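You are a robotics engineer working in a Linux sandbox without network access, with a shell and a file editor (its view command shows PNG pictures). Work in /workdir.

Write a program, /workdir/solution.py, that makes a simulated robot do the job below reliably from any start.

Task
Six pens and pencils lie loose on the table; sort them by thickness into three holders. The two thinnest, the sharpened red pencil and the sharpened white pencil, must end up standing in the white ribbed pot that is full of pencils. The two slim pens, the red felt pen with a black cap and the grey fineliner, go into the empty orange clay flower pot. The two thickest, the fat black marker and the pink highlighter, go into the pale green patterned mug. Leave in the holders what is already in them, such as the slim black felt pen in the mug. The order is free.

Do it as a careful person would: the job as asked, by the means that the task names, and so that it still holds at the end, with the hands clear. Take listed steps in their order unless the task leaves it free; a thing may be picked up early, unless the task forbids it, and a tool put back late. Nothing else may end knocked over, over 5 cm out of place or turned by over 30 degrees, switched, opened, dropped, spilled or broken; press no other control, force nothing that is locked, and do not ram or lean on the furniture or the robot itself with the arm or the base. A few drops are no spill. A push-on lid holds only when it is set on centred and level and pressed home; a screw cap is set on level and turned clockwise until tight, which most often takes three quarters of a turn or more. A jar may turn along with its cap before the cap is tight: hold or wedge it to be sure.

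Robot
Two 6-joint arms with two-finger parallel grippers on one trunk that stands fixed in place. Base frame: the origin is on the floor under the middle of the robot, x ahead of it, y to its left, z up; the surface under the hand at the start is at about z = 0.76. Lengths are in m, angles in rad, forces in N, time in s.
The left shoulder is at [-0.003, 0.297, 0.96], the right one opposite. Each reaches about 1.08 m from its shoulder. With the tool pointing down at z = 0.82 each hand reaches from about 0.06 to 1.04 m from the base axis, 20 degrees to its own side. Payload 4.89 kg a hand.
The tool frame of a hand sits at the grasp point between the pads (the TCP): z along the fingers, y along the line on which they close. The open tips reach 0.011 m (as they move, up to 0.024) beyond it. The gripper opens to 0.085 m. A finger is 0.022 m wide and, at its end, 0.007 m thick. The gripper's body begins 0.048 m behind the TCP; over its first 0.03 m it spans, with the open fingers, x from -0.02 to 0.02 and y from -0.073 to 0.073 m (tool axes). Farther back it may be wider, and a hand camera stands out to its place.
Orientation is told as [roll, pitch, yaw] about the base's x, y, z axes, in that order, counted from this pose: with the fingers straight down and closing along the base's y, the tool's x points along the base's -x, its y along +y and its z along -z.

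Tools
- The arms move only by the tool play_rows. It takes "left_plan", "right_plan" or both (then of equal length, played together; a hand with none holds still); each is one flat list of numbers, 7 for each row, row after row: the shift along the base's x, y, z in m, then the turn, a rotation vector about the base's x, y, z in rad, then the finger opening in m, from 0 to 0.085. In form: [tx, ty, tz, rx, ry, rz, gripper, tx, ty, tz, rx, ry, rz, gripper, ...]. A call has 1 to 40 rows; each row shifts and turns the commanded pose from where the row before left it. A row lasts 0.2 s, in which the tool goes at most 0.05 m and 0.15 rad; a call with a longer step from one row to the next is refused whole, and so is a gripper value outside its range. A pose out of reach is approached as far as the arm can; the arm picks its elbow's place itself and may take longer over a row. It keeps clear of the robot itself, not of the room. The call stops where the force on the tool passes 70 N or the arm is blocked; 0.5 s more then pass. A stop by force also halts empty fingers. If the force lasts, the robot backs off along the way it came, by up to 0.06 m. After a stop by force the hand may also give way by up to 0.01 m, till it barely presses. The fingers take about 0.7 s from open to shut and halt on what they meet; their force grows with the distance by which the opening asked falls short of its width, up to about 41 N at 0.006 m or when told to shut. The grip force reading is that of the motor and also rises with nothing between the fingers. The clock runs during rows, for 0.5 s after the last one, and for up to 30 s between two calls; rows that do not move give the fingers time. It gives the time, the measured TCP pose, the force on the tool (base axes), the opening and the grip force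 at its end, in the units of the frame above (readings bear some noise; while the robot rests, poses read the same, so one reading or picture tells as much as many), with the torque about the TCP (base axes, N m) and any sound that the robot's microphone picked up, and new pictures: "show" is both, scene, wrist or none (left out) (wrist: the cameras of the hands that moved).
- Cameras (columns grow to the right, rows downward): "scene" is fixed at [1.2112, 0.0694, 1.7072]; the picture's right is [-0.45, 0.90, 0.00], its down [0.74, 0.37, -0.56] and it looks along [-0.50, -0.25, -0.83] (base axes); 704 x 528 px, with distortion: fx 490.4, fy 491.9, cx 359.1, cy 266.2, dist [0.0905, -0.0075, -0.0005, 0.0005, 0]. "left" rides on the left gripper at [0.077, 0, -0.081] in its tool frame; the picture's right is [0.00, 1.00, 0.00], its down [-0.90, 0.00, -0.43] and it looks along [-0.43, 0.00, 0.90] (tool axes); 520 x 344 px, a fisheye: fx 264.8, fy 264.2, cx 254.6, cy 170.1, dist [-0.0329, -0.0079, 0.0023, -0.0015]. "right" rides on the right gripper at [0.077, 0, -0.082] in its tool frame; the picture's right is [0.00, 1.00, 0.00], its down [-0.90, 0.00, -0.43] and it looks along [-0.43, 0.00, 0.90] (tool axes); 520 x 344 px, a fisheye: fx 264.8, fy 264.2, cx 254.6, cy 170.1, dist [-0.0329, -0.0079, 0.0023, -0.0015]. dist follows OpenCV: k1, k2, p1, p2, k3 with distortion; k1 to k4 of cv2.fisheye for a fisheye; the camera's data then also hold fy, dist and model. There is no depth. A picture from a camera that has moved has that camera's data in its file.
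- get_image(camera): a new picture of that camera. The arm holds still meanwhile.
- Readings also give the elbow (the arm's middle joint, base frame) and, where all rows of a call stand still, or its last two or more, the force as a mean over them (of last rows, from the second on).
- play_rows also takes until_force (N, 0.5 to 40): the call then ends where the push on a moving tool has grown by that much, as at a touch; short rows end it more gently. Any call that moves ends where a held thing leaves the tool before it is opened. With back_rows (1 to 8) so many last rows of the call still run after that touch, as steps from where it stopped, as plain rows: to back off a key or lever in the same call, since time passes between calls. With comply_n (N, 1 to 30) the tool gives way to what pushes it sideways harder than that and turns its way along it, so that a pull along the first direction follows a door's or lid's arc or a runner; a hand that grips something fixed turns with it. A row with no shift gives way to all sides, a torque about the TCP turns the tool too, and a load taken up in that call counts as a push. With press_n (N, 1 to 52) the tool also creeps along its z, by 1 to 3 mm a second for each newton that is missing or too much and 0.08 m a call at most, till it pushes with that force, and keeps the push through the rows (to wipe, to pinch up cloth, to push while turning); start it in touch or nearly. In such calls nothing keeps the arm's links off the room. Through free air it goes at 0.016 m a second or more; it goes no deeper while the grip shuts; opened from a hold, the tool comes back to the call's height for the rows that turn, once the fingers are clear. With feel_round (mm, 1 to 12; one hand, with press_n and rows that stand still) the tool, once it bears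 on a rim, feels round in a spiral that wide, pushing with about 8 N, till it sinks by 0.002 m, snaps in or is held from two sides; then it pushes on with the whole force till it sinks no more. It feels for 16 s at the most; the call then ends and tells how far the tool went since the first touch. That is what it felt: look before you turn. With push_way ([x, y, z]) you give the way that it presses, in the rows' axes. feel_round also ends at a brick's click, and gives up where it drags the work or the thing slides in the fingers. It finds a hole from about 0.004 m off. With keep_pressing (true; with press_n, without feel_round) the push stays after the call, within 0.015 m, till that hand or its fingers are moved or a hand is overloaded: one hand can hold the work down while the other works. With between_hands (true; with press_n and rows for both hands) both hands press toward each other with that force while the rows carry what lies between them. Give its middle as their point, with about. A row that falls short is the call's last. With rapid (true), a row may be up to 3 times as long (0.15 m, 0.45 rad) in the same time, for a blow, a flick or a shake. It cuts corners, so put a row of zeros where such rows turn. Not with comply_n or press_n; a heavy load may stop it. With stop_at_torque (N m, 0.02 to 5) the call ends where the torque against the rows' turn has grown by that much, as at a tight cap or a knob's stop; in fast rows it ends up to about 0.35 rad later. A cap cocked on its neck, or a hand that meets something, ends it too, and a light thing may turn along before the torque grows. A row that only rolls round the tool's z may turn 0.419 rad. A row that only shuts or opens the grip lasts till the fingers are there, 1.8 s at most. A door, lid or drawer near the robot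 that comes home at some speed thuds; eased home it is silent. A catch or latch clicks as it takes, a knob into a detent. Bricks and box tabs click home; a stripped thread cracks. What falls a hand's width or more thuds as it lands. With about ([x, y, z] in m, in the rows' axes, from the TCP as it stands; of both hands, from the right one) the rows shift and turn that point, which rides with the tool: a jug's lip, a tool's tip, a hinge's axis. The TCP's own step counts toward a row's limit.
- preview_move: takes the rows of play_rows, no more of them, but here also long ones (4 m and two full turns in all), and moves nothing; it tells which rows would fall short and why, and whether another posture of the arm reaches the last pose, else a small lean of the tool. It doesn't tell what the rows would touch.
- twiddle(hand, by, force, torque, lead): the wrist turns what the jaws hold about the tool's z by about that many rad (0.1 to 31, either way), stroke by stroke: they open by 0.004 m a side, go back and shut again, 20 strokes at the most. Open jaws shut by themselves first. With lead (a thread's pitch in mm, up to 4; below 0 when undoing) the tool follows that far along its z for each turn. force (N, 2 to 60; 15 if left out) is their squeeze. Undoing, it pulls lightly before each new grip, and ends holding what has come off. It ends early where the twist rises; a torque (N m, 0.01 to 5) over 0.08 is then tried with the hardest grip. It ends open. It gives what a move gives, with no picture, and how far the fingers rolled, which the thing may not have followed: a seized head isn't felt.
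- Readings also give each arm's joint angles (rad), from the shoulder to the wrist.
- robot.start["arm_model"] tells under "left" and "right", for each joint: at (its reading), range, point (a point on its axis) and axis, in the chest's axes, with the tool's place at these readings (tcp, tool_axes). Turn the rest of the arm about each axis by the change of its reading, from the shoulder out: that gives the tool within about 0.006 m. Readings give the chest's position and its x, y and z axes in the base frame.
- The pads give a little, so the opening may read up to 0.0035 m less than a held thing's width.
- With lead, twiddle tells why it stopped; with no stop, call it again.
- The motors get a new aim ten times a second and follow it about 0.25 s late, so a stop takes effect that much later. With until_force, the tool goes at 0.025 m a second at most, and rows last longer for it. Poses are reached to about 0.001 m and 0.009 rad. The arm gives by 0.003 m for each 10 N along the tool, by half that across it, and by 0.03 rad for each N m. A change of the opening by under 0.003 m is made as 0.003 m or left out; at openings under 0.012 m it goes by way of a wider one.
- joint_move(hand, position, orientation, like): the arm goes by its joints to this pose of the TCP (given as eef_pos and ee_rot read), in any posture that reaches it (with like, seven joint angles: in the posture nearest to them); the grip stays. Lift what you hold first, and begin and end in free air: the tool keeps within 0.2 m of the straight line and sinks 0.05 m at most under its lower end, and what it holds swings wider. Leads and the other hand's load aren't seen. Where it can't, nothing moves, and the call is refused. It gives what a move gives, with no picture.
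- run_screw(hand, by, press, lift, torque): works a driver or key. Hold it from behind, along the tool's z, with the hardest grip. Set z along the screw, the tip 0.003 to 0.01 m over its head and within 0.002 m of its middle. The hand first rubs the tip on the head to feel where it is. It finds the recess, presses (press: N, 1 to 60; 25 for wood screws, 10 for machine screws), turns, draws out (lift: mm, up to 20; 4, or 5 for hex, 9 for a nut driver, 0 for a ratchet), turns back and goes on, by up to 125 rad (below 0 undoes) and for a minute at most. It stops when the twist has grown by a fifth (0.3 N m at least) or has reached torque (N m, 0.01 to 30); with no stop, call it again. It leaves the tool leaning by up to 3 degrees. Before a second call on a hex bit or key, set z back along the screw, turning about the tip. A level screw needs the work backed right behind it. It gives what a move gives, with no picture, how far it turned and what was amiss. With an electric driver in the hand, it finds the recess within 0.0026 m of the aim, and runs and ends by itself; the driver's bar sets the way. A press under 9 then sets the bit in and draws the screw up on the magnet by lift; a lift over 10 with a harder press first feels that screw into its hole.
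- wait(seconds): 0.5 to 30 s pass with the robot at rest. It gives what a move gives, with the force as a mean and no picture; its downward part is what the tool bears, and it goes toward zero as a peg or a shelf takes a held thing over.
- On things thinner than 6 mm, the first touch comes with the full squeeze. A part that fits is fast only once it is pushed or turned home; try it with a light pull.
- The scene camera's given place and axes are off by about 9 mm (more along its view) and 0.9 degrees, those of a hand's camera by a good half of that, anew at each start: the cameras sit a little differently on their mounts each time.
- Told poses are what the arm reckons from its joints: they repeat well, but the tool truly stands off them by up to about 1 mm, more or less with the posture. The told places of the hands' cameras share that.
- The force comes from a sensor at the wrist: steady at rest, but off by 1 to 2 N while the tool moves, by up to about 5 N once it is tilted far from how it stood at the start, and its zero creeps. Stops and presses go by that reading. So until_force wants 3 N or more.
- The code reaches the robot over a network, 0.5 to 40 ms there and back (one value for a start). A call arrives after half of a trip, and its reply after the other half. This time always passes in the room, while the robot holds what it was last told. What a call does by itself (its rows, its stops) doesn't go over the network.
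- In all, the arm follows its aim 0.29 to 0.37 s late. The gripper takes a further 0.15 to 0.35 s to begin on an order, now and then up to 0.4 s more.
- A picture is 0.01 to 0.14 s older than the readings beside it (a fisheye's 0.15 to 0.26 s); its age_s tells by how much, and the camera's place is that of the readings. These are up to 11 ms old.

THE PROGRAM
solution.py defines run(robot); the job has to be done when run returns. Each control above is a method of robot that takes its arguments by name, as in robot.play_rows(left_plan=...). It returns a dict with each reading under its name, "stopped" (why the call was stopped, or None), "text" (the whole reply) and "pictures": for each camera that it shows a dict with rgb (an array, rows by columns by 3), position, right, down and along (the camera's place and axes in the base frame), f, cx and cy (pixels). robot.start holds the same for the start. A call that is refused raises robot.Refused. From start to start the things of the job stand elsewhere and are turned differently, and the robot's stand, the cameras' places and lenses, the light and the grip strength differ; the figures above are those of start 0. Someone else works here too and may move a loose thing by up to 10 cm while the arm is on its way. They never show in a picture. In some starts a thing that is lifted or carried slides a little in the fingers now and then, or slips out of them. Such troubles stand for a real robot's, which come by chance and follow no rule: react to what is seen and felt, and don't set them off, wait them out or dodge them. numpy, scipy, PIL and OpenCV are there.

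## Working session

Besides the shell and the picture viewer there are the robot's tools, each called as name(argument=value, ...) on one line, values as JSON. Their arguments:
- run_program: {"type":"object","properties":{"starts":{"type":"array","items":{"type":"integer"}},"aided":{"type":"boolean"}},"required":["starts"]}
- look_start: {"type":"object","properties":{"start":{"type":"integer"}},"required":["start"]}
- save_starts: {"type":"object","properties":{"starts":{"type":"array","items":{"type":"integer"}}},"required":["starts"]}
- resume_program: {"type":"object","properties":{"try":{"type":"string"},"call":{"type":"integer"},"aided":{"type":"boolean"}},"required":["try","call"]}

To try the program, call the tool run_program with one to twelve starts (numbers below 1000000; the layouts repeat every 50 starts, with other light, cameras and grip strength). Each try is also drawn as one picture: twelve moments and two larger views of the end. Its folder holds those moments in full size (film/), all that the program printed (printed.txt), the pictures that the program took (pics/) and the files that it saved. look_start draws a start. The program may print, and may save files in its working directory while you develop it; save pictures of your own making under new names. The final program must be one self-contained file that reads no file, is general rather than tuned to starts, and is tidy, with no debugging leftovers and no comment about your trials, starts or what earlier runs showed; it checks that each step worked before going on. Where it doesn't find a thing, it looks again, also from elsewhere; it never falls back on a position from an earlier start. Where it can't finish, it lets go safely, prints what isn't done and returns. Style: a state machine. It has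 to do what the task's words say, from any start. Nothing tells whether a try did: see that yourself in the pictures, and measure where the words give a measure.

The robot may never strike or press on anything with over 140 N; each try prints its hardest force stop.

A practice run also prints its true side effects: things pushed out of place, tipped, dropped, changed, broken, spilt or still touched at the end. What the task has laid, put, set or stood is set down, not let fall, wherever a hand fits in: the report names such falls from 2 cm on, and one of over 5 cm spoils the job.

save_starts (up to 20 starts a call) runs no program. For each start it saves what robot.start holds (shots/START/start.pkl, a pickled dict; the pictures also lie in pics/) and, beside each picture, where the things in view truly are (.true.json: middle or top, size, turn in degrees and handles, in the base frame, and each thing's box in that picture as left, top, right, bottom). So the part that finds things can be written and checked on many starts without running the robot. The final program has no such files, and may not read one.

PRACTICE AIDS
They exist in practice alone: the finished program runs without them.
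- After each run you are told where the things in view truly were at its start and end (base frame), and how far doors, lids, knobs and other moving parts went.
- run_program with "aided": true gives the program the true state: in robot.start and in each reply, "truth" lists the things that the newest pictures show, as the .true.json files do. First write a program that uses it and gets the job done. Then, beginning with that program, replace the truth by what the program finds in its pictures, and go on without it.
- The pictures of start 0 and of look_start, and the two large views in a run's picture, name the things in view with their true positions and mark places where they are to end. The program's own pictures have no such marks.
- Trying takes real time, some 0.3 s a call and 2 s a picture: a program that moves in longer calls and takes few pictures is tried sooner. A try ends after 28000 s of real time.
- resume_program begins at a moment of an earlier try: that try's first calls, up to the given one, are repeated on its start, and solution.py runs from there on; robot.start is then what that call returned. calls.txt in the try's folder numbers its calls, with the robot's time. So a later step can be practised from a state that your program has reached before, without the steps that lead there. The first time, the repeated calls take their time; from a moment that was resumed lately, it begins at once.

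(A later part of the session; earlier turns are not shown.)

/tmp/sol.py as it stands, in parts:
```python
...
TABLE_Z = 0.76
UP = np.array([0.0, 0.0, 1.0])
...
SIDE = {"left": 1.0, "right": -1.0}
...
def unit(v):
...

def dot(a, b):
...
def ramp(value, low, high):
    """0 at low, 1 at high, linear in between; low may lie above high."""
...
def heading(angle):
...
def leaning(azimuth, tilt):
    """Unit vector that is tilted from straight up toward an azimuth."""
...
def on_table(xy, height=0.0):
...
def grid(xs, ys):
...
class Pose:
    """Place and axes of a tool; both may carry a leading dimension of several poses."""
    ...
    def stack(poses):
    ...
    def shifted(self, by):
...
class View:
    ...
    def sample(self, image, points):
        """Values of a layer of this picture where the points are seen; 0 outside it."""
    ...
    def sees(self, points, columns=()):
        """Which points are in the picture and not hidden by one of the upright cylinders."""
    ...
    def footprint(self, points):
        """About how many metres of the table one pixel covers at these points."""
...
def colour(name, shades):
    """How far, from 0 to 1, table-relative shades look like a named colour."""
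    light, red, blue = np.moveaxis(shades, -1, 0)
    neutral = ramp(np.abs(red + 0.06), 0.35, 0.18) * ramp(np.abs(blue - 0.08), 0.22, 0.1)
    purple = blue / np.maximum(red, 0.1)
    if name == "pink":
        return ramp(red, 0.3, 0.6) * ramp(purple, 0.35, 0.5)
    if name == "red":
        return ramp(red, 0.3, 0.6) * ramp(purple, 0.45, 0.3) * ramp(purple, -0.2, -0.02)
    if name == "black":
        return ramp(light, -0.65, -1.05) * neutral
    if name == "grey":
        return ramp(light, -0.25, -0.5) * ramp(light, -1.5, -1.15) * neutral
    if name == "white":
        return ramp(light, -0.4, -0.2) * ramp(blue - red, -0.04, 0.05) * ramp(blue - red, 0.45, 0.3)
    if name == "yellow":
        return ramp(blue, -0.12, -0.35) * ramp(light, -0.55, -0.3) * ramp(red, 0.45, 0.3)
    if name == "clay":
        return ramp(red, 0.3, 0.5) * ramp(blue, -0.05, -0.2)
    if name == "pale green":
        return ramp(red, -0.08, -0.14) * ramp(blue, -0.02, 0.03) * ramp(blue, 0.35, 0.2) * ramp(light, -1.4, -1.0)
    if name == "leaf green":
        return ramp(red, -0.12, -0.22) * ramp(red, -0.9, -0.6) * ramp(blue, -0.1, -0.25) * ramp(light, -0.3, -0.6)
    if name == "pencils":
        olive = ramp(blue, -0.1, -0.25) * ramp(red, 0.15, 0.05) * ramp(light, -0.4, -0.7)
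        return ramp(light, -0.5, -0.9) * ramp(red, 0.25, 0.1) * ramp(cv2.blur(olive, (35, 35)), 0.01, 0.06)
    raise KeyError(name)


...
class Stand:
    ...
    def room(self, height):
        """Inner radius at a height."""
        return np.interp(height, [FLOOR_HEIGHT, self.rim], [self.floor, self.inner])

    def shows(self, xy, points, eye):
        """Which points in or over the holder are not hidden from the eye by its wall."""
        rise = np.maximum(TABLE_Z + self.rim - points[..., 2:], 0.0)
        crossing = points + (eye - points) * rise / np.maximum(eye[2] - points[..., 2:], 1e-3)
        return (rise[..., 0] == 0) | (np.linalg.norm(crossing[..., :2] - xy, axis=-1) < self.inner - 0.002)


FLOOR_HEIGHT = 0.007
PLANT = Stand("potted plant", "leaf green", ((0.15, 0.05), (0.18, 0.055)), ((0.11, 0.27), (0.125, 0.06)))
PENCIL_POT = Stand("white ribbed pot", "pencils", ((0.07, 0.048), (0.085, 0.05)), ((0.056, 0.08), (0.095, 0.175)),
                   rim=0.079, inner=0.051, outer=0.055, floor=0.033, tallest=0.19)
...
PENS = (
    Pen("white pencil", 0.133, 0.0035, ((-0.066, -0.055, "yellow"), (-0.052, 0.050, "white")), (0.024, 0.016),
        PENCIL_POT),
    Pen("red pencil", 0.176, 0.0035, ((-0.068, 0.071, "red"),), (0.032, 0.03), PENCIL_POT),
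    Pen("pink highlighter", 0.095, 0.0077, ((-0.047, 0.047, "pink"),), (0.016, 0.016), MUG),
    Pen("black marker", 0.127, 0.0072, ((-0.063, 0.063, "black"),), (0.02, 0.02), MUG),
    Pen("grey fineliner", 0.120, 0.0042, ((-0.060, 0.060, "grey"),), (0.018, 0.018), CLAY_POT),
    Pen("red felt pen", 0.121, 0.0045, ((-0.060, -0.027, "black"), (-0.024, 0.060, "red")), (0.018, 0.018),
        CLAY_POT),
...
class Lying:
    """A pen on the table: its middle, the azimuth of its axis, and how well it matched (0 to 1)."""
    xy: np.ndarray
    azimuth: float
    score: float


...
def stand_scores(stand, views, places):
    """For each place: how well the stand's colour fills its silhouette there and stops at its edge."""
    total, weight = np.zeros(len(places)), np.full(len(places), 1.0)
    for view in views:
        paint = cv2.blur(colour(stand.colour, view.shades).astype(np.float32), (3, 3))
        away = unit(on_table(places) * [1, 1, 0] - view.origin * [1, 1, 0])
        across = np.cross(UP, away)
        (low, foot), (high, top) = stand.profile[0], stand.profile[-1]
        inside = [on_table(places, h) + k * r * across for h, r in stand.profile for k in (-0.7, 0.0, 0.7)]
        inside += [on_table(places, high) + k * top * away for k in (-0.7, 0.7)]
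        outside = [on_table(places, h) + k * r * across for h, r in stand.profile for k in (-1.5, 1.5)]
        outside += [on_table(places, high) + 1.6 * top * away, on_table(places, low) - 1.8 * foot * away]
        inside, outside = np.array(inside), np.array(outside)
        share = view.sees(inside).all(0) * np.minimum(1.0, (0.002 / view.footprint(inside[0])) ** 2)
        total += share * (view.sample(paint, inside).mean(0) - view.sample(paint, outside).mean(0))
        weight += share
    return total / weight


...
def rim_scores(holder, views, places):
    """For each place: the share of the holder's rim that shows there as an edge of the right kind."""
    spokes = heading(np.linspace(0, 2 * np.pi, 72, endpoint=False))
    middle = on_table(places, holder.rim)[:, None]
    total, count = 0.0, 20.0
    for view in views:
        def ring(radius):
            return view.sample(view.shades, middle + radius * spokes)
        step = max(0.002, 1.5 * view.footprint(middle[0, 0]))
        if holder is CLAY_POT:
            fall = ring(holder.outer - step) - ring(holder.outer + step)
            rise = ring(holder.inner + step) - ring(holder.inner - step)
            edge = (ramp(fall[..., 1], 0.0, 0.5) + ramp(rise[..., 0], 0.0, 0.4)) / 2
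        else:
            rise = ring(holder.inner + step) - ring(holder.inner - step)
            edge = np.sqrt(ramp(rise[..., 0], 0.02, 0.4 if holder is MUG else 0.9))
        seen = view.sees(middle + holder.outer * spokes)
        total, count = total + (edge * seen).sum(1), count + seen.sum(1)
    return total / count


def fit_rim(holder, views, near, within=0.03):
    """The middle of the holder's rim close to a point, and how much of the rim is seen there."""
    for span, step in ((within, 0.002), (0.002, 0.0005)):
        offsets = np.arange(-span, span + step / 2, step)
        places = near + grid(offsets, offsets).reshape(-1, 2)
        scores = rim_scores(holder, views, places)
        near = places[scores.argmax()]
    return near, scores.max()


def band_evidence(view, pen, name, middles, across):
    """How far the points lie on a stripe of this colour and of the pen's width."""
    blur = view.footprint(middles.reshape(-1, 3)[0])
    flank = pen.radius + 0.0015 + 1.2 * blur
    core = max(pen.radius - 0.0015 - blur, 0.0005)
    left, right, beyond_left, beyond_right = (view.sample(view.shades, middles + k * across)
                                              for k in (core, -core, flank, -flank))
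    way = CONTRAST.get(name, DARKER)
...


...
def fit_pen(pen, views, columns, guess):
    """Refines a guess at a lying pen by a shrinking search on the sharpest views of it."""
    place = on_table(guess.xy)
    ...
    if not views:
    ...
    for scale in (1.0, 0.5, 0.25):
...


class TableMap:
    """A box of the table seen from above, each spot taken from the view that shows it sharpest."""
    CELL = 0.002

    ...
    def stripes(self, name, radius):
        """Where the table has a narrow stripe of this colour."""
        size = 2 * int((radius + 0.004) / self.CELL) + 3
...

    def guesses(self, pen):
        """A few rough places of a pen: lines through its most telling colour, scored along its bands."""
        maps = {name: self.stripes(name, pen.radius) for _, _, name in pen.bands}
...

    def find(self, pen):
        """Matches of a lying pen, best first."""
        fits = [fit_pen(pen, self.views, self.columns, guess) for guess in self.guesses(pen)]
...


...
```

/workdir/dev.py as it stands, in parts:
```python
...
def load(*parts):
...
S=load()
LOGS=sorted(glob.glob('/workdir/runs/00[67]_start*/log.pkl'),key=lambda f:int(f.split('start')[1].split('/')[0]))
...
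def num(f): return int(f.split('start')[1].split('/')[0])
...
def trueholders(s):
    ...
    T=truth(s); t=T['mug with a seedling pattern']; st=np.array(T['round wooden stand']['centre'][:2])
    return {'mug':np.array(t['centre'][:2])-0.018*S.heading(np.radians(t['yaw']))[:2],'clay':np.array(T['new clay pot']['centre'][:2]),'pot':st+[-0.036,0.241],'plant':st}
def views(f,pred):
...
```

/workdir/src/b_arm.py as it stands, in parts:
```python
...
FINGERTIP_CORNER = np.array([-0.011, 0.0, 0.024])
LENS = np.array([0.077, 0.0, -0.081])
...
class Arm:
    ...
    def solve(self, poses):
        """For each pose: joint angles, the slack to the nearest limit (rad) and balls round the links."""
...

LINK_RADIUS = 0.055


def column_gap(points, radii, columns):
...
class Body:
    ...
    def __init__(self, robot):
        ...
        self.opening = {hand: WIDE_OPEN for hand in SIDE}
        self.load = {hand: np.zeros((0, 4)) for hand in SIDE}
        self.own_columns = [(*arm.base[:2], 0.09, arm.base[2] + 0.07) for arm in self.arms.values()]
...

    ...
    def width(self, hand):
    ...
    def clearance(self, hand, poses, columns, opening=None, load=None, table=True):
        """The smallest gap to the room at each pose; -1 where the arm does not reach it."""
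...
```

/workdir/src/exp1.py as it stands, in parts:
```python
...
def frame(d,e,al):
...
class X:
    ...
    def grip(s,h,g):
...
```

View /workdir/v/x.png

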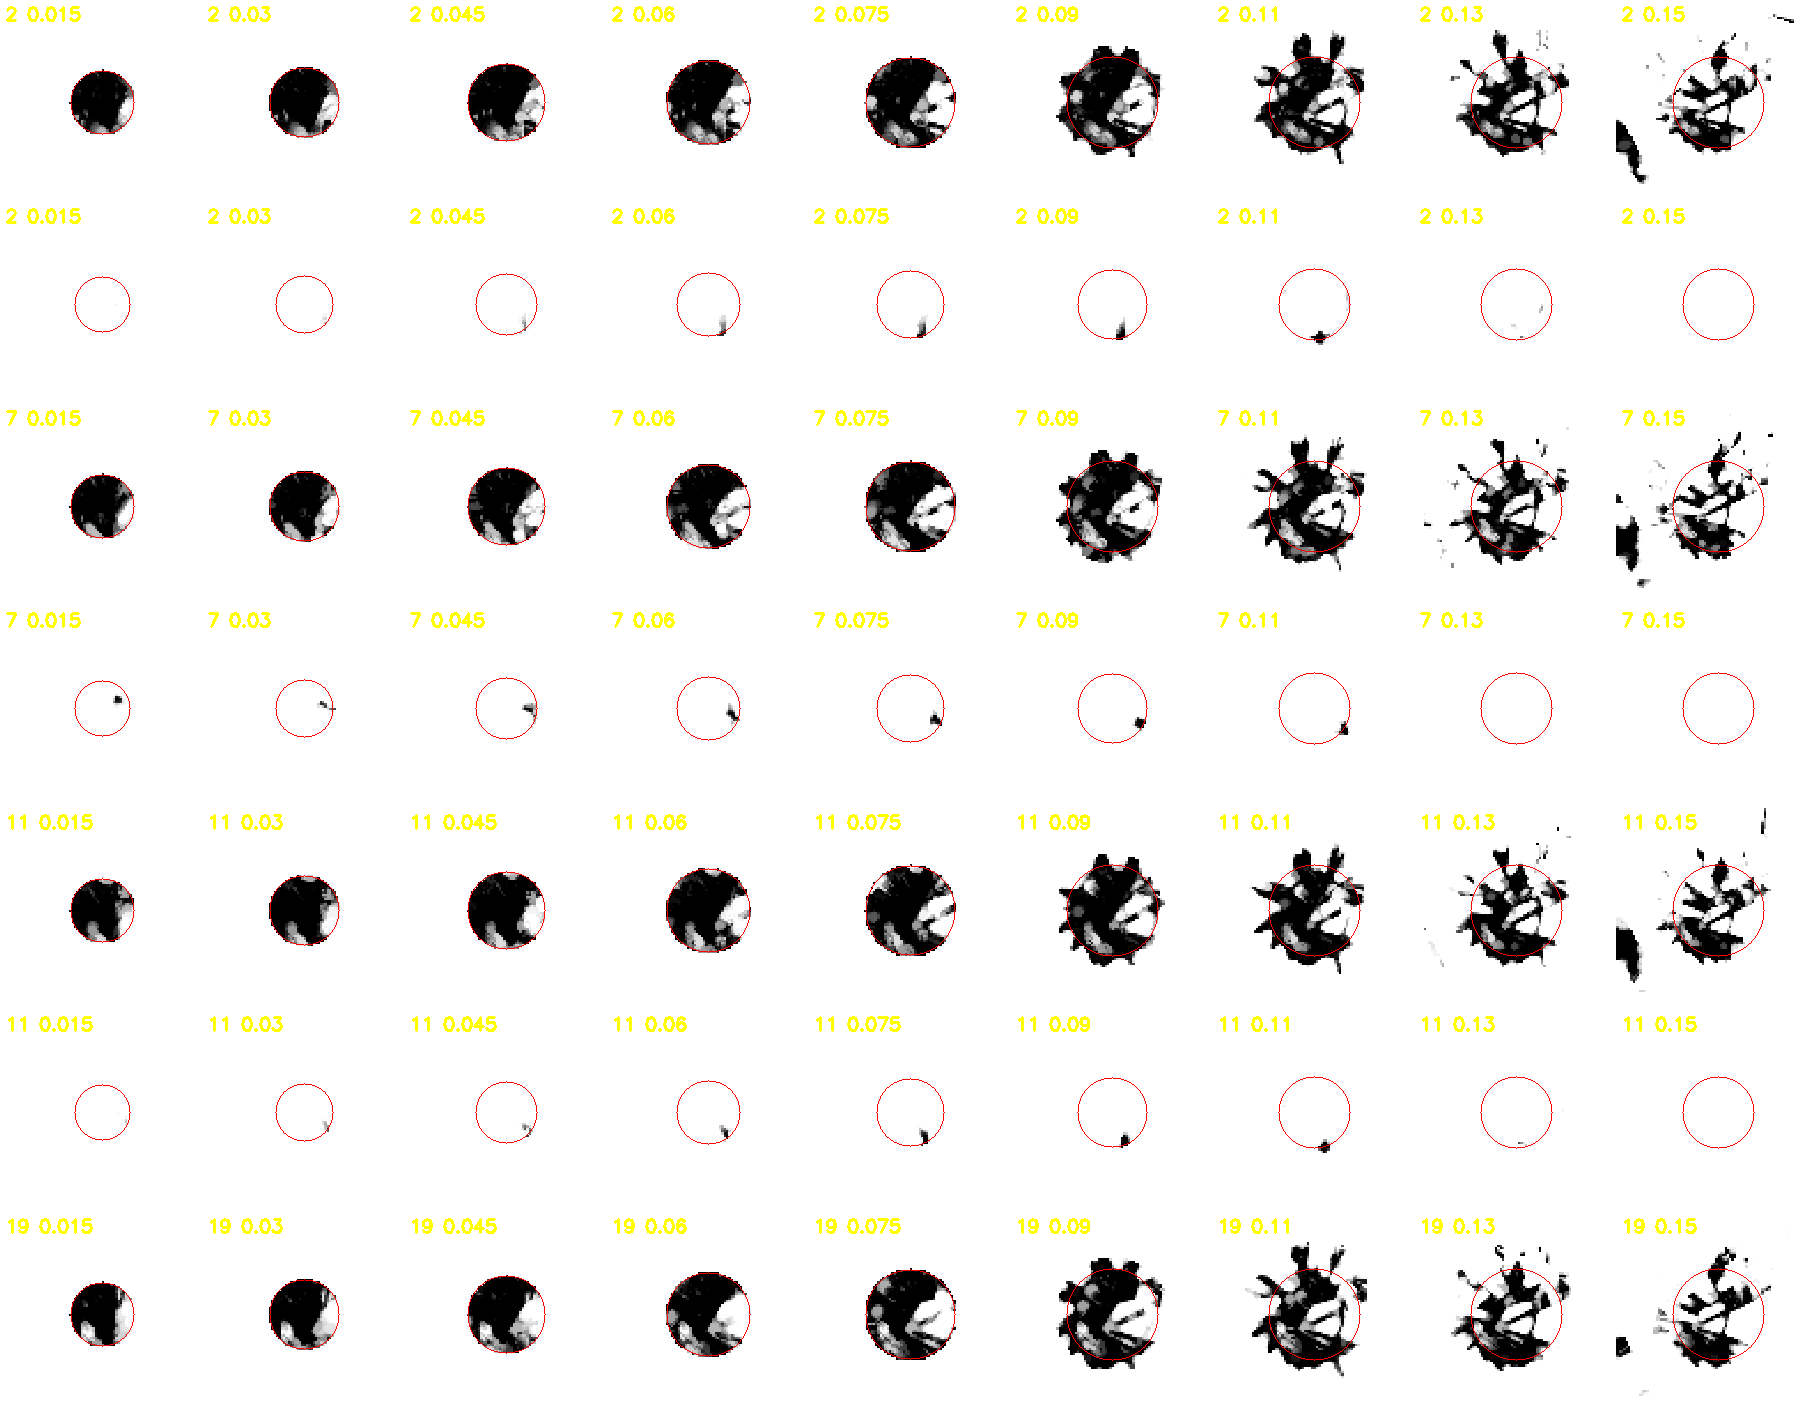

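```bash
cd /workdir; cat > src/d_things.py <<'EOF'
# ---------------------------------------------------------------------------------- the things

def colour(name, shades):
    """How far, from 0 to 1, table-relative shades look like a named colour."""
    light, red, blue = np.moveaxis(shades, -1, 0)
    neutral = ramp(np.abs(red + 0.06), 0.35, 0.18) * ramp(np.abs(blue - 0.08), 0.22, 0.1)
    purple = blue / np.maximum(red, 0.1)
    if name == "pink":
        return ramp(red, 0.3, 0.6) * ramp(purple, 0.35, 0.5)
    if name == "red":
        return ramp(red, 0.3, 0.6) * ramp(purple, 0.45, 0.3) * ramp(purple, -0.2, -0.02)
    if name == "black":
        return ramp(light, -0.65, -1.05) * neutral
    if name == "grey":
        return ramp(light, -0.25, -0.5) * ramp(light, -1.5, -1.15) * neutral
    if name == "white":
        return ramp(light, -0.4, -0.2) * ramp(blue - red, -0.04, 0.05) * ramp(blue - red, 0.45, 0.3)
    if name == "yellow":
        return ramp(blue, -0.12, -0.35) * ramp(light, -0.55, -0.3) * ramp(red, 0.45, 0.3)
    if name == "clay":
        return ramp(red, 0.3, 0.5) * ramp(blue, -0.05, -0.2)
    if name == "pale green":
        return ramp(red, -0.08, -0.14) * ramp(blue, -0.02, 0.03) * ramp(blue, 0.35, 0.2) * ramp(light, -1.4, -1.0)
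    if name == "leaf green":
        return ramp(red, -0.12, -0.22) * ramp(red, -0.9, -0.6) * ramp(blue, -0.1, -0.25) * ramp(light, -0.3, -0.6)
    if name == "pencils":
        olive = ramp(blue, -0.1, -0.25) * ramp(red, 0.15, 0.05) * ramp(light, -0.4, -0.7)
        return ramp(light, -0.5, -0.9) * ramp(red, 0.25, 0.1) * ramp(cv2.blur(olive, (35, 35)), 0.01, 0.06)
    raise KeyError(name)


# Weights on the shades by which a colour stands out from the table; 1 is a clear difference.
DARKER = (-1.6, 0.0, 0.0)
CONTRAST = {"white": (4.5, 0.0, 4.5), "yellow": (0.0, 0.0, -5.0), "grey": (-2.5, 0.0, 0.0)}
FLOOR_HEIGHT = 0.007


@dataclass(frozen=True)
class Stand:
    """An upright thing on the table; a holder also has a rim. Heights count from the table."""
    name: str
    colour: str
    profile: tuple          # (height, radius) where it shows its colour
    body: tuple             # (radius, height) of the cylinder that hides what lies behind it
    outline: tuple          # (radius, height) of cylinders that hold it and all that sticks out of it
    rim: float = 0.0        # height of the opening
    inner: float = 0.0      # radii of the opening, of the rim's outside and of the flat floor
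    outer: float = 0.0
    floor: float = 0.0

    @property
    def top(self):
        return max(height for _, height in self.outline)

    def room(self, height):
        """Inner radius at a height."""
        return np.interp(height, [FLOOR_HEIGHT, self.rim], [self.floor, self.inner])

    def wall_gap(self, offsets):
        """Distance to the wall, and to a handle wherever that may be, from points counted from its foot."""
        radius, height = np.hypot(offsets[..., 0], offsets[..., 1]), offsets[..., 2]
        beside = np.maximum(self.room(height) - radius, radius - self.outline[0][0])
        return np.hypot(np.maximum(beside, 0), np.maximum(height - self.rim, 0))

    def shows(self, xy, points, eye):
        """Which points in or over the holder are not hidden from the eye by its wall."""
        rise = np.maximum(TABLE_Z + self.rim - points[..., 2:], 0.0)
        crossing = points + (eye - points) * rise / np.maximum(eye[2] - points[..., 2:], 1e-3)
        return (rise[..., 0] == 0) | (np.linalg.norm(crossing[..., :2] - xy, axis=-1) < self.inner - 0.002)


PLANT = Stand("potted plant", "leaf green", ((0.15, 0.05), (0.18, 0.055)), (0.09, 0.2), ((0.135, 0.06), (0.12, 0.27)))
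PENCIL_POT = Stand("white ribbed pot", "pencils", ((0.07, 0.048), (0.085, 0.05)), (0.055, 0.13),
                   ((0.056, 0.08), (0.095, 0.185)), rim=0.079, inner=0.051, outer=0.055, floor=0.033)
CLAY_POT = Stand("clay pot", "clay", ((0.015, 0.034), (0.055, 0.044), (0.095, 0.055)), (0.048, 0.1),
                 ((0.057, 0.1), (0.062, 0.13)), rim=0.099, inner=0.047, outer=0.0555, floor=0.025)
MUG = Stand("mug", "pale green", ((0.02, 0.042), (0.06, 0.044), (0.095, 0.044)), (0.046, 0.1),
            ((0.084, 0.09), (0.06, 0.135)), rim=0.098, inner=0.040, outer=0.045, floor=0.030)


@dataclass(frozen=True)
class Pen:
    """A pen's axis points to its barrel's end, or to a pencil's point."""
    name: str
    length: float
    radius: float
    bands: tuple            # (from, to, colour), measured along the axis from the middle
    tails: tuple            # how far from the end to pinch: at the axis's far end, at its near end
    holder: Stand


PENS = (
    Pen("white pencil", 0.133, 0.0035, ((-0.066, -0.055, "yellow"), (-0.052, 0.050, "white")), (0.024, 0.016),
        PENCIL_POT),
    Pen("red pencil", 0.176, 0.0035, ((-0.068, 0.071, "red"),), (0.032, 0.03), PENCIL_POT),
    Pen("pink highlighter", 0.095, 0.0077, ((-0.047, 0.047, "pink"),), (0.016, 0.016), MUG),
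    Pen("black marker", 0.127, 0.0072, ((-0.063, 0.063, "black"),), (0.02, 0.02), MUG),
    Pen("grey fineliner", 0.120, 0.0042, ((-0.060, 0.060, "grey"),), (0.018, 0.018), CLAY_POT),
    Pen("red felt pen", 0.121, 0.0045, ((-0.060, -0.027, "black"), (-0.024, 0.060, "red")), (0.018, 0.018),
        CLAY_POT),
)


@dataclass
class Lying:
    """A pen on the table: its middle, the azimuth of its axis, and how well it matched (0 to 1)."""
    xy: np.ndarray
    azimuth: float
    score: float


# ---------------------------------------------------------------------------------- finding the stands

def stand_scores(stand, views, places):
    """For each place: how well the stand's colour fills its silhouette there and stops at its edge."""
    total, weight = np.zeros(len(places)), np.full(len(places), 1.0)
    for view in views:
        paint = cv2.blur(colour(stand.colour, view.shades).astype(np.float32), (3, 3))
        away = unit(on_table(places) * [1, 1, 0] - view.origin * [1, 1, 0])
        across = np.cross(UP, away)
        (low, foot), (high, top) = stand.profile[0], stand.profile[-1]
        inside = [on_table(places, h) + k * r * across for h, r in stand.profile for k in (-0.7, 0.0, 0.7)]
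        inside += [on_table(places, high) + k * top * away for k in (-0.7, 0.7)]
        outside = [on_table(places, h) + k * r * across for h, r in stand.profile for k in (-1.5, 1.5)]
        outside += [on_table(places, high) + 1.6 * top * away, on_table(places, low) - 1.8 * foot * away]
        inside, outside = np.array(inside), np.array(outside)
        share = view.sees(inside).all(0) * np.minimum(1.0, (0.002 / view.footprint(inside[0])) ** 2)
        total += share * (view.sample(paint, inside).mean(0) - view.sample(paint, outside).mean(0))
        weight += share
    return total / weight


def rim_scores(holder, views, places):
    """For each place: the share of the holder's rim that shows there as an edge of the right kind."""
    spokes = heading(np.linspace(0, 2 * np.pi, 72, endpoint=False))
    middle = on_table(places, holder.rim)[:, None]
    total, count = np.zeros(len(places)), 20.0
    for view in views:
        def ring(radius):
            return view.sample(view.shades, middle + radius * spokes)
        seen = view.sees(middle + holder.outer * spokes)
        if not seen.any():
            continue
        step = max(0.002, 1.5 * view.footprint(middle[0, 0]))
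        rise = ring(holder.inner + step) - ring(holder.inner - step)
        if holder is CLAY_POT:
            fall = ring(holder.outer - step) - ring(holder.outer + step)
            edge = (ramp(fall[..., 1], 0.0, 0.5) + ramp(rise[..., 0], 0.0, 0.4)) / 2
        else:
            edge = np.sqrt(ramp(rise[..., 0], 0.02, 0.4 if holder is MUG else 0.9))
        total, count = total + (edge * seen).sum(1), count + seen.sum(1)
    return total / count


def fit_rim(holder, views, near, within=0.03):
    """The middle of the holder's rim close to a point, and how much of the rim is seen there."""
    for span, step in ((within, 0.002), (0.002, 0.0005)):
        offsets = np.arange(-span, span + step / 2, step)
        places = near + grid(offsets, offsets).reshape(-1, 2)
        scores = rim_scores(holder, views, places)
        near = places[scores.argmax()]
    return near, scores.max()


def find_stand(stand, views, taken, near=None):
    """The likeliest place of a stand, by its colour and its rim; on the whole table or near a point."""
    places = grid(np.arange(0.3, 1.2, 0.01), np.arange(-0.8, 0.8, 0.01)).reshape(-1, 2)
    if near is not None:
        places = places[np.linalg.norm(places - near, axis=1) < 0.15]
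    for other, xy in taken.items():
        if other is not stand:
            places = places[np.linalg.norm(places - xy, axis=1) > other.body[0] + 0.035]
    scores, found = stand_scores(stand, views, places), []
    while len(found) < 5 and len(scores) and scores.max() > 0.05:
        guess = places[scores.argmax()]
        xy, rim = fit_rim(stand, views, guess, 0.024) if stand.rim else (guess, 1.0)
        found.append((scores.max() * rim ** 2, *xy))
        scores = np.where(np.linalg.norm(places - guess, axis=1) < 0.06, 0.0, scores)
    return np.array(max(found)[1:]) if found else None


# ---------------------------------------------------------------------------------- finding the pens

def band_evidence(view, pen, name, middles, across):
    """How far the points lie on a stripe of this colour and of the pen's width."""
    blur = view.footprint(middles.reshape(-1, 3)[0])
    flank = pen.radius + 0.0015 + 1.2 * blur
    core = max(pen.radius - 0.0015 - blur, 0.0005)
    left, right, beyond_left, beyond_right = (view.sample(view.shades, middles + k * across)
                                              for k in (core, -core, flank, -flank))
    way = CONTRAST.get(name, DARKER)
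    rise = np.minimum((left - beyond_left) @ way, (right - beyond_right) @ way)
    return np.clip(rise, 0, 1) * colour(name, (left + right) / 2)


def pen_scores(pen, views, blinds, xy, azimuth):
    """For each guess at a lying pen: how well all of its bands show, without running on past their ends."""
    along = heading(azimuth)
    across = np.cross(UP, along)[:, None]

    def shown(stations, name):
        points = on_table(xy, pen.radius)[:, None] + stations[:, None] * along[:, None]
        total, weight, seen = 0.0, 1e-9, False
        for view in views:
            visible = view.sees(points, blinds)
            share = visible * view.footprint(points) ** -4 * 1e-12
            total, weight = total + share * band_evidence(view, pen, name, points, across), weight + share
            seen = seen | visible
        return np.where(seen, total / weight, 0.4)

    parts = []
    for start, end, name in pen.bands:
        evidence = shown(np.arange(start + 0.001, end, 0.003), name)
        parts += [part.mean(1) for part in np.array_split(evidence, int((end - start) / 0.04) + 1, axis=1)]
    score = 1 / np.mean(1 / (np.array(parts) + 0.02), 0)
    for end, way, name in ((pen.bands[0][0], -1, pen.bands[0][2]), (pen.bands[-1][1], 1, pen.bands[-1][2])):
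        score = score * (1 - 0.5 * shown(end + way * np.arange(0.003, 0.016, 0.003), name).mean(1))
    return score


def fit_pen(pen, views, blinds, guess):
    """Refines a guess at a lying pen by a shrinking search on the sharpest views of it."""
    place = on_table(guess.xy)
    ends = place + np.array([[-0.4], [0.0], [0.4]]) * pen.length * heading(guess.azimuth)
    views = sorted((v for v in views if v.sees(ends, blinds).any()), key=lambda v: v.footprint(place))[:3]
    if not views:
        return Lying(guess.xy, guess.azimuth, 0.0)
    moves = np.array(list(product(range(-2, 3), repeat=3)), float)
    for scale in (1.0, 0.5, 0.25):
        along = heading(guess.azimuth)[:2]
        xy = guess.xy + scale * (0.004 * moves[:, :1] * along + 0.0012 * moves[:, 1:2] * [-along[1], along[0]])
        azimuth = guess.azimuth + scale * 0.02 * moves[:, 2]
        scores = pen_scores(pen, views, blinds, xy, azimuth)
        best = scores > scores.max() - 0.01
        guess = Lying(xy[best].mean(0), azimuth[best].mean(), scores.max())
    return guess


class TableMap:
    """A box of the table seen from above, each spot taken from the view that shows it sharpest."""
    CELL = 0.002

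    def __init__(self, views, blinds, low=(0.2, -0.85), high=(1.25, 0.85)):
        self.views, self.blinds, self.low = views, blinds, np.array(low)
        self.points = on_table(grid(*(np.arange(a, b, self.CELL) for a, b in zip(low, high))), 0.004)
        rows, cols = self.points.shape[:2]
        coarse = self.points[::4, ::4]
        sharpness = np.array([ndimage.binary_erosion(view.sees(coarse, blinds), border_value=1)
                              / view.footprint(coarse) for view in views])
        best = np.where(sharpness.max(0) > 0, sharpness.argmax(0), -1).repeat(4, 0).repeat(4, 1)[:rows, :cols]
        self.shades = np.zeros((rows, cols, 3), np.float32)
        for number in np.unique(best[best >= 0]):
            self.shades[best == number] = views[number].sample(views[number].shades, self.points[best == number])

    def at(self, layer, xy):
        cells = ((xy - self.low) / self.CELL).astype(np.float32)
        return cv2.remap(layer, cells[..., 1], cells[..., 0], cv2.INTER_LINEAR, borderMode=cv2.BORDER_REPLICATE)

    def stripes(self, name, radius):
        """Where the table has a narrow stripe of this colour."""
        size = 2 * int((radius + 0.004) / self.CELL) + 3
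        standing_out = self.shades @ np.array(CONTRAST.get(name, DARKER), np.float32)
        ridge = cv2.morphologyEx(standing_out, cv2.MORPH_TOPHAT, np.ones((size, size), np.uint8))
        return (colour(name, self.shades) * ramp(ridge, 0.15, 0.9)).astype(np.float32)

    def guesses(self, pen):
        """A few rough places of a pen: lines through its most telling colour, scored along its bands."""
        maps = {name: self.stripes(name, pen.radius) for _, _, name in pen.bands}
        start, end, name = pen.bands[0] if pen.bands[0][2] == "yellow" else pen.bands[-1]
        smooth = cv2.GaussianBlur(maps[name], (0, 0), 1.0)
        peaks = (smooth == cv2.dilate(smooth, np.ones((9, 9), np.uint8))) & (smooth > 0.12)
        seeds = self.points[peaks][np.argsort(-smooth[peaks])[:300], :2]
        azimuths, stations = np.radians(np.arange(0, 360, 2.0)), np.arange(-pen.length, pen.length, self.CELL)
        lines, shifts = heading(azimuths)[:, None, :2] * stations[:, None], np.arange(start, end, self.CELL)
        found = []
        for seed in seeds:
            fit = 1.0
            for a, b, band in pen.bands:
                sums = np.cumsum(self.at(maps[band], seed + lines), 1)
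                first, last = (np.searchsorted(stations[:-1], edge - shifts) for edge in (a, b))
                fit = fit * (sums[:, last] - sums[:, first]) / (last - first)
            i, k = np.unravel_index(fit.argmax(), fit.shape)
            found.append(Lying(seed - shifts[k] * heading(azimuths[i])[:2], azimuths[i], fit[i, k]))
        distinct = []
        for guess in sorted(found, key=lambda g: -g.score):
            if guess.score > 0.05 and all(np.linalg.norm(guess.xy - g.xy) > 0.03 for g in distinct):
                distinct.append(guess)
        return distinct[:5]

    def find(self, pen):
        """Matches of a lying pen, best first."""
        fits = [fit_pen(pen, self.views, self.blinds, guess) for guess in self.guesses(pen)]
        return sorted(fits, key=lambda fit: -fit.score)

    def free_space(self, pen=None, lying=None):
        """A layer with the distance to the nearest dark or coloured thing, this pen left out."""
        light, red, blue = np.moveaxis(self.shades, -1, 0)
        thing = (light < -0.55) | (np.abs(red) > 0.3) | (np.abs(blue) > 0.3)
        if pen is not None:
            offsets, along = self.points[..., :2] - lying.xy, heading(lying.azimuth)[:2]
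            nearest = np.clip(offsets @ along, -pen.length / 2, pen.length / 2)[..., None] * along
            thing &= np.linalg.norm(offsets - nearest, axis=-1) > pen.radius + 0.008
        thing = cv2.morphologyEx(thing.astype(np.uint8), cv2.MORPH_OPEN, np.ones((2, 2), np.uint8))
        return np.minimum(cv2.distanceTransform(1 - thing, cv2.DIST_L2, 5) * self.CELL, 1.0)


EOF
cat > src/e_contents.py <<'EOF'
# ---------------------------------------------------------------------------------- inside a holder

def clutter(view, holder):
    """How far each pixel shows a pen or an edge, not the plain table or the holder's plain wall."""
    light, red, blue = np.moveaxis(view.shades, -1, 0)
    plain = ramp(light, -2.0, -1.65) * ramp(np.abs(red + 0.05), 0.26, 0.16) * ramp(np.abs(blue - 0.02), 0.2, 0.12)
    if holder is CLAY_POT:
        plain = np.maximum(plain, colour("clay", view.shades))
    slope = np.linalg.norm([ndimage.gaussian_gradient_magnitude(shade, 1.2) for shade in (light, red, blue)], axis=0)
    edges = cv2.morphologyEx(ramp(slope, 0.035, 0.07).astype(np.float32), cv2.MORPH_CLOSE,
                             cv2.getStructuringElement(cv2.MORPH_ELLIPSE, (9, 9)))
    return np.maximum(cv2.erode(edges, np.ones((3, 3), np.uint8)), 1 - plain).astype(np.float32)


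class Contents:
    """What stands in a holder, as cells that look filled from all sides. Points count from its foot."""
    CELL = 0.0025
    SPAN, HEIGHT = 0.11, 0.21

    def __init__(self, holder, xy, views):
        across = np.arange(-self.SPAN, self.SPAN, self.CELL)
        self.cells = np.stack(np.meshgrid(across, across, np.arange(0, self.HEIGHT, self.CELL), indexing="ij"), -1)
        radius, height = np.hypot(self.cells[..., 0], self.cells[..., 1]), self.cells[..., 2]
        possible = (radius < holder.room(height) + np.maximum(height - holder.rim, 0)) & (height < holder.top)
        possible &= radius < holder.outline[-1][0]
        points = self.cells[possible] + on_table(xy)
        total, count = 0.0, 0
        for view in views:
            visible = view.sees(points) & holder.shows(xy, points, view.origin)
            total = total + visible * np.log(0.02 + 0.98 * view.sample(clutter(view, holder), points))
            count = count + visible
        self.filled = np.zeros(possible.shape)
        self.filled[possible] = np.where(count > 0, np.exp(1.2 * total / np.maximum(count, 1)), 0.2)
        self.digest()

    def digest(self):
        self.crowding = ndimage.gaussian_filter(self.filled, 0.004 / self.CELL)
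        solid = ndimage.gaussian_filter(self.filled, 0.8) > 0.5
        self.distance = ndimage.distance_transform_edt(~solid, self.CELL) if solid.any() else 1 + self.filled

    def felt_at(self, point):
        """Notes that a pen's tip met something here."""
        self.filled += 5.0 * (np.linalg.norm(self.cells - point, axis=-1) < 0.007)
        self.digest()

    def at(self, layer, points):
        cells = (points + [self.SPAN, self.SPAN, 0.0]) / self.CELL
        return ndimage.map_coordinates(layer, np.moveaxis(cells, -1, 0), order=1, mode="nearest")


EOF
cat > src/f_plans.py <<'EOF'
# ---------------------------------------------------------------------------------- grips and plans

TIP_GAP = 0.001             # between the fingertips' lowest corner and the table, once they are shut
GRIP_ANGLES = {45: 0.0, 38: 0.15, 55: 0.15, 65: 0.4, 32: 0.5}      # degrees, and how much each is disliked


def shortfall(gap, wanted):
    return np.maximum(1 - gap / wanted, 0.0) ** 2


@dataclass(frozen=True)
class Grip:
    """How a pen sits in the fingers: its angle from the tool's z, and its length from pinch to tip."""
    pen: Pen
    angle: float
    reach: float

    def point(self, past_pinch):
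        """Points on the pen's axis, in the tool frame."""
        sin, cos = np.sin(self.angle), np.cos(self.angle)
        pinch = FINGERTIP_CORNER + (self.pen.radius - TIP_GAP) * np.array([cos, 0.0, -sin])
        return pinch + np.multiply.outer(past_pinch, [sin, 0.0, cos])

    @property
    def tip(self):
        return self.point(self.reach)

    @property
    def balls(self):
        centres = self.point(np.linspace(self.reach - self.pen.length, self.reach, 24))
        return np.c_[centres, np.full(len(centres), self.pen.radius)]

    def pose(self, tip, toward_tip, hand_side):
        """The tool's pose that puts the tip at a point, with the hand on one side of the pen."""
        sin, cos = np.sin(self.angle), np.cos(self.angle)
        x, z = sin * toward_tip + cos * hand_side, cos * toward_tip - sin * hand_side
        axes = np.stack([x, np.cross(z, x), z], -1)
        return Pose(tip - axes @ self.tip, axes)


@dataclass
class Pick:
    """A way to take a lying pen: by which end (0 or 1), with the hand turned off its axis by skew."""
    grip: Grip
    end: int
    skew: float

    @property
    def opening(self):
        return 2 * self.grip.pen.radius + 0.018

    def pose(self, lying):
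        pen, azimuth = self.grip.pen, lying.azimuth + (1 - self.end) * np.pi
        pinch = on_table(lying.xy, pen.radius) + (pen.length / 2 - self.grip.reach) * heading(azimuth)
        toward_tip = heading(azimuth + self.skew)
        return self.grip.pose(pinch + self.grip.reach * toward_tip, toward_tip, UP)


LOOK_HEIGHT = 0.11


def plan_picks(body, hand, pen, lying, table, columns):
    """The ways in which this hand can take the pen, as (cost, pick), best first."""
    free, picks = table.free_space(pen, lying), []
    for (degrees, dislike), end, skew in product(GRIP_ANGLES.items(), (0, 1), (0.0, -0.14, 0.14)):
        pick = Pick(Grip(pen, np.radians(degrees), pen.length - pen.tails[end]), end, skew)
        poses = pick.pose(lying).shifted(np.array([[0.0], [0.05], [LOOK_HEIGHT]]) * UP)
        gap = body.clearance(hand, poses, columns, pick.opening, table=False).min()
        centres, radii, slack = body.balls(hand, poses, pick.opening)
        lowest = centres[0, :, 2] - radii - TABLE_Z
        aside = table.at(free, centres[:1, :, :2])[0] - radii
        litter = (shortfall(np.maximum(aside, 0), 0.01) * ramp(lowest, 0.06, 0.0)).max()
        if gap > 0.004 and slack.min() > 0.04 and lowest[radii > 0.03].min() > 0.03:
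            cost = dislike + 0.1 * end + 2 * abs(skew) + 3 * litter + 2 * shortfall(gap, 0.04)
            picks.append((cost + shortfall(slack.min(), 0.15), pick))
    return sorted(picks, key=lambda entry: entry[0])


@dataclass
class Berth:
    """Where a pen is to stand: the tool's pose with the tip on the floor, and the pen's upward axis."""
    pose: Pose
    up: np.ndarray
    depth: float            # from where the tip is clear of everything in the holder to the floor
    cost: float

    def raised(self, by):
        return self.pose.shifted(by * self.up)


def release_opening(pen):
    return 2 * pen.radius + 0.010


def free_lines(pen, contents, count=250):
    """The lines down to a holder's floor that keep the pen best clear: their feet, axes and costs."""
    holder = pen.holder
    across = np.arange(-0.032, 0.033, 0.004)
    feet = grid(across, across).reshape(-1, 2)
    feet = np.c_[feet, np.full(len(feet), FLOOR_HEIGHT)]
    leans = grid(np.radians(np.arange(0, 360, 20.0)), np.radians([4.0, 9.0, 14.0, 19.0, 24.0])).reshape(-1, 2)
    feet, leans = np.repeat(feet, len(leans), 0), np.tile(leans, (len(feet), 1))
    ups = leaning(*leans.T)
    at_rim = feet + ups * (holder.rim - FLOOR_HEIGHT) / ups[:, 2:]
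    foot_gap, rim_gap = (holder.room(p[:, 2]) - np.hypot(p[:, 0], p[:, 1]) - pen.radius for p in (feet, at_rim))
    fits = (foot_gap > 0.002) & (rim_gap > 0.005)
    feet, ups, at_rim, foot_gap, rim_gap = (a[fits] for a in (feet, ups, at_rim, foot_gap, rim_gap))
    line = feet[:, None] + np.arange(0.004, 0.2, 0.005)[:, None] * ups[:, None]
    flank = unit(np.cross(ups, UP))
    crowding = np.max([contents.at(contents.crowding, line + pen.radius * side[:, None]).sum(1)
                       for side in (flank, -flank, np.cross(ups, flank), np.cross(flank, ups))], 0)
    ahead = dot(at_rim, unit(ups * [1, 1, 0]))
    topple = np.sqrt(ahead ** 2 + holder.inner ** 2 - dot(at_rim[:, :2], at_rim[:, :2])) - ahead - pen.radius
    cost = 0.5 * crowding + shortfall(foot_gap, 0.008) + 2 * shortfall(rim_gap, 0.013) + 10 * topple
    best = np.argsort(cost)[:count]
    return feet[best], ups[best], cost[best]


def plan_berths(body, hand, grip, xy, contents, lines, columns):
    """The ways in which this hand can stand the gripped pen on one of the lines, best first."""
    holder, opening = grip.pen.holder, release_opening(grip.pen)
    sides = heading(np.radians(np.arange(0, 360, 15.0)))
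    feet, ups, cost = (np.repeat(part, len(sides), 0) for part in lines)
    sides = np.tile(sides, (len(lines[0]), 1))
    poses = grip.pose(on_table(xy) + feet, -ups, unit(sides - dot(sides, ups)[:, None] * ups))
    depths = (holder.top + 0.012 - FLOOR_HEIGHT) / ups[:, 2]
    centres, radii, slack = body.balls(hand, poses, opening, NO_LOAD)
    offsets = centres - on_table(xy)
    wall = (holder.wall_gap(offsets) - radii).min(1)
    gaps = contents.at(contents.distance, offsets) - radii
    touch = np.where(np.abs(offsets[..., :2]).max(-1) < contents.SPAN, gaps, 1.0).min(1)
    room = body.clearance(hand, poses, columns, opening, NO_LOAD)
    for share in (0.5, 1.0):
        raised = poses.shifted(share * depths[:, None] * ups)
        room = np.minimum(room, body.clearance(hand, raised, columns, opening, grip.balls))
        slack = np.minimum(slack, body.arms[hand].solve(raised)[1])
    cost = cost + 3 * shortfall(wall, 0.01) + shortfall(touch, 0.008) + 2 * shortfall(room, 0.035)
    cost = np.where((wall > 0.002) & (room > 0.008) & (slack > 0.04), cost + shortfall(slack, 0.2), np.inf)
    return [Berth(poses[i], ups[i], depths[i], cost[i]) for i in np.argsort(cost)[:40] if cost[i] < np.inf]


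def camera_poses(target, outward, distances, aim):
    """Poses, of all rolls, whose camera sees the target along a ray given in the tool frame."""
    def frames(rays, rolls):
        first = unit(np.cross(rays, [0.0, 1.0, 0.0]))
        side = np.cos(rolls)[..., None] * first + np.sin(rolls)[..., None] * np.cross(rays, first)
        return np.stack([side, np.cross(rays, side), rays], -1)

    index, rolls, distances = np.array(list(product(range(len(outward)), np.radians(np.arange(0, 360, 20.0)),
                                                    distances))).T
    outward = outward[index.astype(int)]
    axes = frames(-outward, rolls) @ frames(unit(aim), np.array(0.0)).T
    return Pose(target + outward * distances[:, None] - axes @ LENS, axes), outward, distances


EOF
python - <<'EOF'
s=open('/workdir/src/b_arm.py').read()
s=s.replace('''LINK_RADIUS = 0.055
''','''LINK_RADIUS = 0.055
NO_LOAD = np.zeros((0, 4))
''').replace("{hand: np.zeros((0, 4)) for hand in SIDE}","{hand: NO_LOAD for hand in SIDE}")
open('/workdir/src/b_arm.py','w').write(s)
s=open('/workdir/dev.py').read()
s+='''
def stands(s):
    H=trueholders(s); return {S.MUG:H['mug'],S.CLAY_POT:H['clay'],S.PENCIL_POT:H['pot'],S.PLANT:H['plant']}
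def blinds(st): return [(*xy,k.body[0],.76+k.body[1]) for k,xy in st.items()]
def columns(st,but=None): return [(*xy,r,.76+h) for k,xy in st.items() if k is not but for r,h in k.outline]
class Fake:
    def __init__(self,s): self.start=pickle.load(open(f'/workdir/shots/{s}/start.pkl','rb'))
'''
open('/workdir/dev.py','w').write(s)
EOF
sed -i "s/^    cols=S.MUG.*/    cols=blinds(stands(s))/" t_pen.py; python t_pen.py | cut -c1-170
cat > t_stand.py <<'EOF'
from dev import *
for f in LOGS:
    V=views(f,lambda e:e['tag'] in('start','survey')); T=stands(num(f)); taken={}; t=time.time()
    for st in (S.PLANT,S.CLAY_POT,S.PENCIL_POT,S.MUG): taken[st]=S.find_stand(st,V,taken)
    print(num(f),'%.1fs'%(time.time()-t),[np.round((taken[k]-T[k])*1000).tolist() for k in taken])
EOF
python t_stand.py
```

```text
2 1.3s 1.01/0.07[1,-1.7,0.3] 0.76/0.07[-1,-2.6,-0.8] 0.98/0.00[2,-0.5,0.1] 0.88/0.53[1,-0.3,0.3] 1.01/0.31[2,-0.2,0.3] 0.96/0.00[0,-0.3,-0.1]
    pre  1.02/0.00[2,-0.3,0.1] 1.00/0.00[1,-1.0,-1.0] 1.02/0.00[3,-0.3,-0.0] 1.02/0.03[3,0.6,-0.3] 1.02/0.41[3,0.2,0.0] 1.01/0.00[3,0.4,0.1]
3 1.5s 1.02/0.07[3,-0.8,-0.1] 0.58/0.03[1,0.8,-0.6] 1.01/0.00[1,-2.9,1.2] 0.93/0.61[-0,-2.4,-0.4] 1.01/0.50[0,-1.4,0.2] 1.00/0.04[0,-0.5,0.0]
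    pre  1.02/0.00[-0,-0.7,-0.1] 1.00/0.00[1,1.8,0.6] 1.02/0.00[0,-2.4,0.1] 1.02/0.03[0,-1.5,-0.7] 1.02/0.14[0,-1.1,0.0] 1.02/0.00[-1,-2.0,0.3]
4 1.6s 1.01/0.07[1,-0.4,-0.1] 0.97/0.23[1,-0.5,0.1] 1.01/0.00[1,1.4,0.5] 0.93/0.57[0,1.8,0.2] 1.01/0.49[-0,1.0,0.4] 0.99/0.15[-2,0.9,0.3]
    pre  1.02/0.00[3,-0.1,-0.6] 0.97/0.00[1,0.2,1.7] 1.02/0.00[0,1.6,1.1] 1.02/0.30[-1,1.2,0.9] 1.02/0.35[0,2.1,0.0] 1.02/0.00[-1,1.8,0.1]
7 1.4s 1.02/0.07[-0,1.4,-0.4] 0.86/0.00[-1,-2.1,0.5] 0.98/0.00[-0,-1.4,0.5] 0.77/0.44[-2,-0.9,-0.1] 0.99/0.58[-0,0.4,-0.0] 0.97/0.23[-1,0.4,-0.1]
    pre  1.02/0.00[2,2.7,-0.1] 1.02/0.00[-1,-2.4,0.7] 1.02/0.00[-0,-0.9,0.0] 1.02/0.02[-0,-0.1,-0.4] 1.01/0.42[1,-0.2,-0.3] 1.01/0.00[-1,-1.5,0.2]
11 1.5s 1.02/0.07[-0,5.2,0.2] 0.77/0.08[-5,0.3,1.3] 1.00/0.00[-1,1.1,-0.3] 0.91/0.58[-1,0.6,-1.3] 0.99/0.23[1,2.7,0.2] 0.96/0.00[2,3.0,0.2]
    pre  1.02/0.00[5,2.7,-0.5] 0.99/0.00[-5,-3.0,0.4] 1.02/0.00[-1,0.8,0.1] 1.01/0.31[0,2.7,0.5] 0.98/0.38[1,1.7,-0.5] 1.00/0.00[-0,1.7,0.1]
19 1.4s 1.01/0.14[-1,1.9,0.0] 0.83/0.02[-2,-1.0,0.8] 0.99/0.00[-2,-1.3,0.0] 0.92/0.63[-2,-1.5,0.5] 1.00/0.44[-2,-0.3,1.0] 0.98/0.05[-3,0.2,0.4]
    pre  1.02/0.00[-2,1.9,0.2] 1.02/0.00[-3,2.1,0.9] 1.02/0.00[-0,-0.7,-0.2] 1.02/0.03[-0,-2.1,0.2] 1.02/0.44[-0,-0.5,0.0] 1.01/0.00[-1,-1.0,-0.1]
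26 1.3s 1.02/0.07[0,0.9,-0.1] 0.90/0.03[-1,-0.4,0.2] 0.99/0.00[-1,-2.9,0.3] 0.88/0.48[-3,-3.0,-0.3] 0.99/0.59[-1,-2.1,-0.1] 0.99/0.05[-2,-1.5,-0.2]
    pre  1.02/0.00[-1,1.7,-0.6] 1.00/0.00[-2,-1.7,-0.1] 1.02/0.00[-1,-2.0,0.0] 1.02/0.02[-2,-1.7,0.6] 1.01/0.41[-0,-1.4,-0.1] 1.02/0.00[-1,-1.2,0.1]
29 1.4s 1.00/0.07[1,0.1,0.2] 0.83/0.04[-1,-1.6,-0.0] 0.99/0.00[1,-2.8,0.1] 0.87/0.59[-1,-3.0,0.2] 1.00/0.45[1,-1.5,-0.1] 0.99/0.03[-1,-1.2,0.2]
    pre  1.02/0.00[3,1.1,0.2] 1.01/0.00[-1,-0.5,-0.2] 1.02/0.00[-1,-2.5,0.0] 1.02/0.02[1,-1.8,-0.8] 1.02/0.02[2,-1.9,0.1] 1.02/0.00[1,-1.8,0.1]
33 1.3s 1.01/0.07[-1,-2.0,-0.2] 0.58/0.00[-2,0.6,-0.1] 1.01/0.00[-3,-0.2,0.4] 0.89/0.62[-3,1.8,-1.7] 1.01/0.06[-2,1.5,0.4] 0.99/0.05[-3,1.3,-0.2]
    pre  1.02/0.00[3,-0.5,0.2] 1.00/0.00[-1,1.2,1.2] 1.02/0.00[-2,-0.5,-0.6] 1.02/0.03[-2,0.5,-0.8] 1.01/0.35[-2,0.5,0.6] 1.02/0.00[-3,1.1,0.1]
37 1.4s 1.02/0.07[3,0.5,-0.5] 0.64/0.00[-2,-1.5,0.5] 1.00/0.00[3,-0.4,0.4] 0.90/0.55[1,-0.1,0.4] 1.01/0.45[1,-0.3,-0.0] 0.99/0.06[0,-0.3,0.2]
    pre  1.02/0.00[2,0.5,-0.7] 0.95/0.00[-2,-1.6,0.4] 1.02/0.00[2,0.5,-0.0] 1.02/0.02[2,0.7,-0.4] 1.02/0.26[2,0.9,0.2] 1.02/0.00[1,0.5,0.0]
2 1.9s [[25.0, 13.0], [3.0, -0.0], [5.0, -0.0], [5.0, -1.0]]
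3 1.9s [[25.0, 13.0], [0.0, -1.0], [3.0, 1.0], [3.0, -1.0]]
4 2.0s [[25.0, 23.0], [-0.0, 2.0], [1.0, 1.0], [1.0, 0.0]]
7 1.8s [[-5.0, -17.0], [1.0, -0.0], [2.0, 3.0], [0.0, -0.0]]
11 2.1s [[15.0, 13.0], [1.0, 2.0], [5.0, 4.0], [156.0, 372.0]]
19 1.6s [[-25.0, -7.0], [-0.0, -2.0], [-0.0, 1.0], [-1.0, -2.0]]
26 1.7s [[-5.0, -17.0], [-1.0, -2.0], [1.0, -0.0], [0.0, -2.0]]
29 1.8s [[5.0, -17.0], [1.0, -2.0], [3.0, -0.0], [2.0, -1.0]]
33 1.7s [[25.0, 23.0], [-2.0, 0.0], [2.0, 2.0], [-1.0, 1.0]]
37 1.6s [[-25.0, -7.0], [2.0, -0.0], [2.0, 0.0], [4.0, -0.0]]
```

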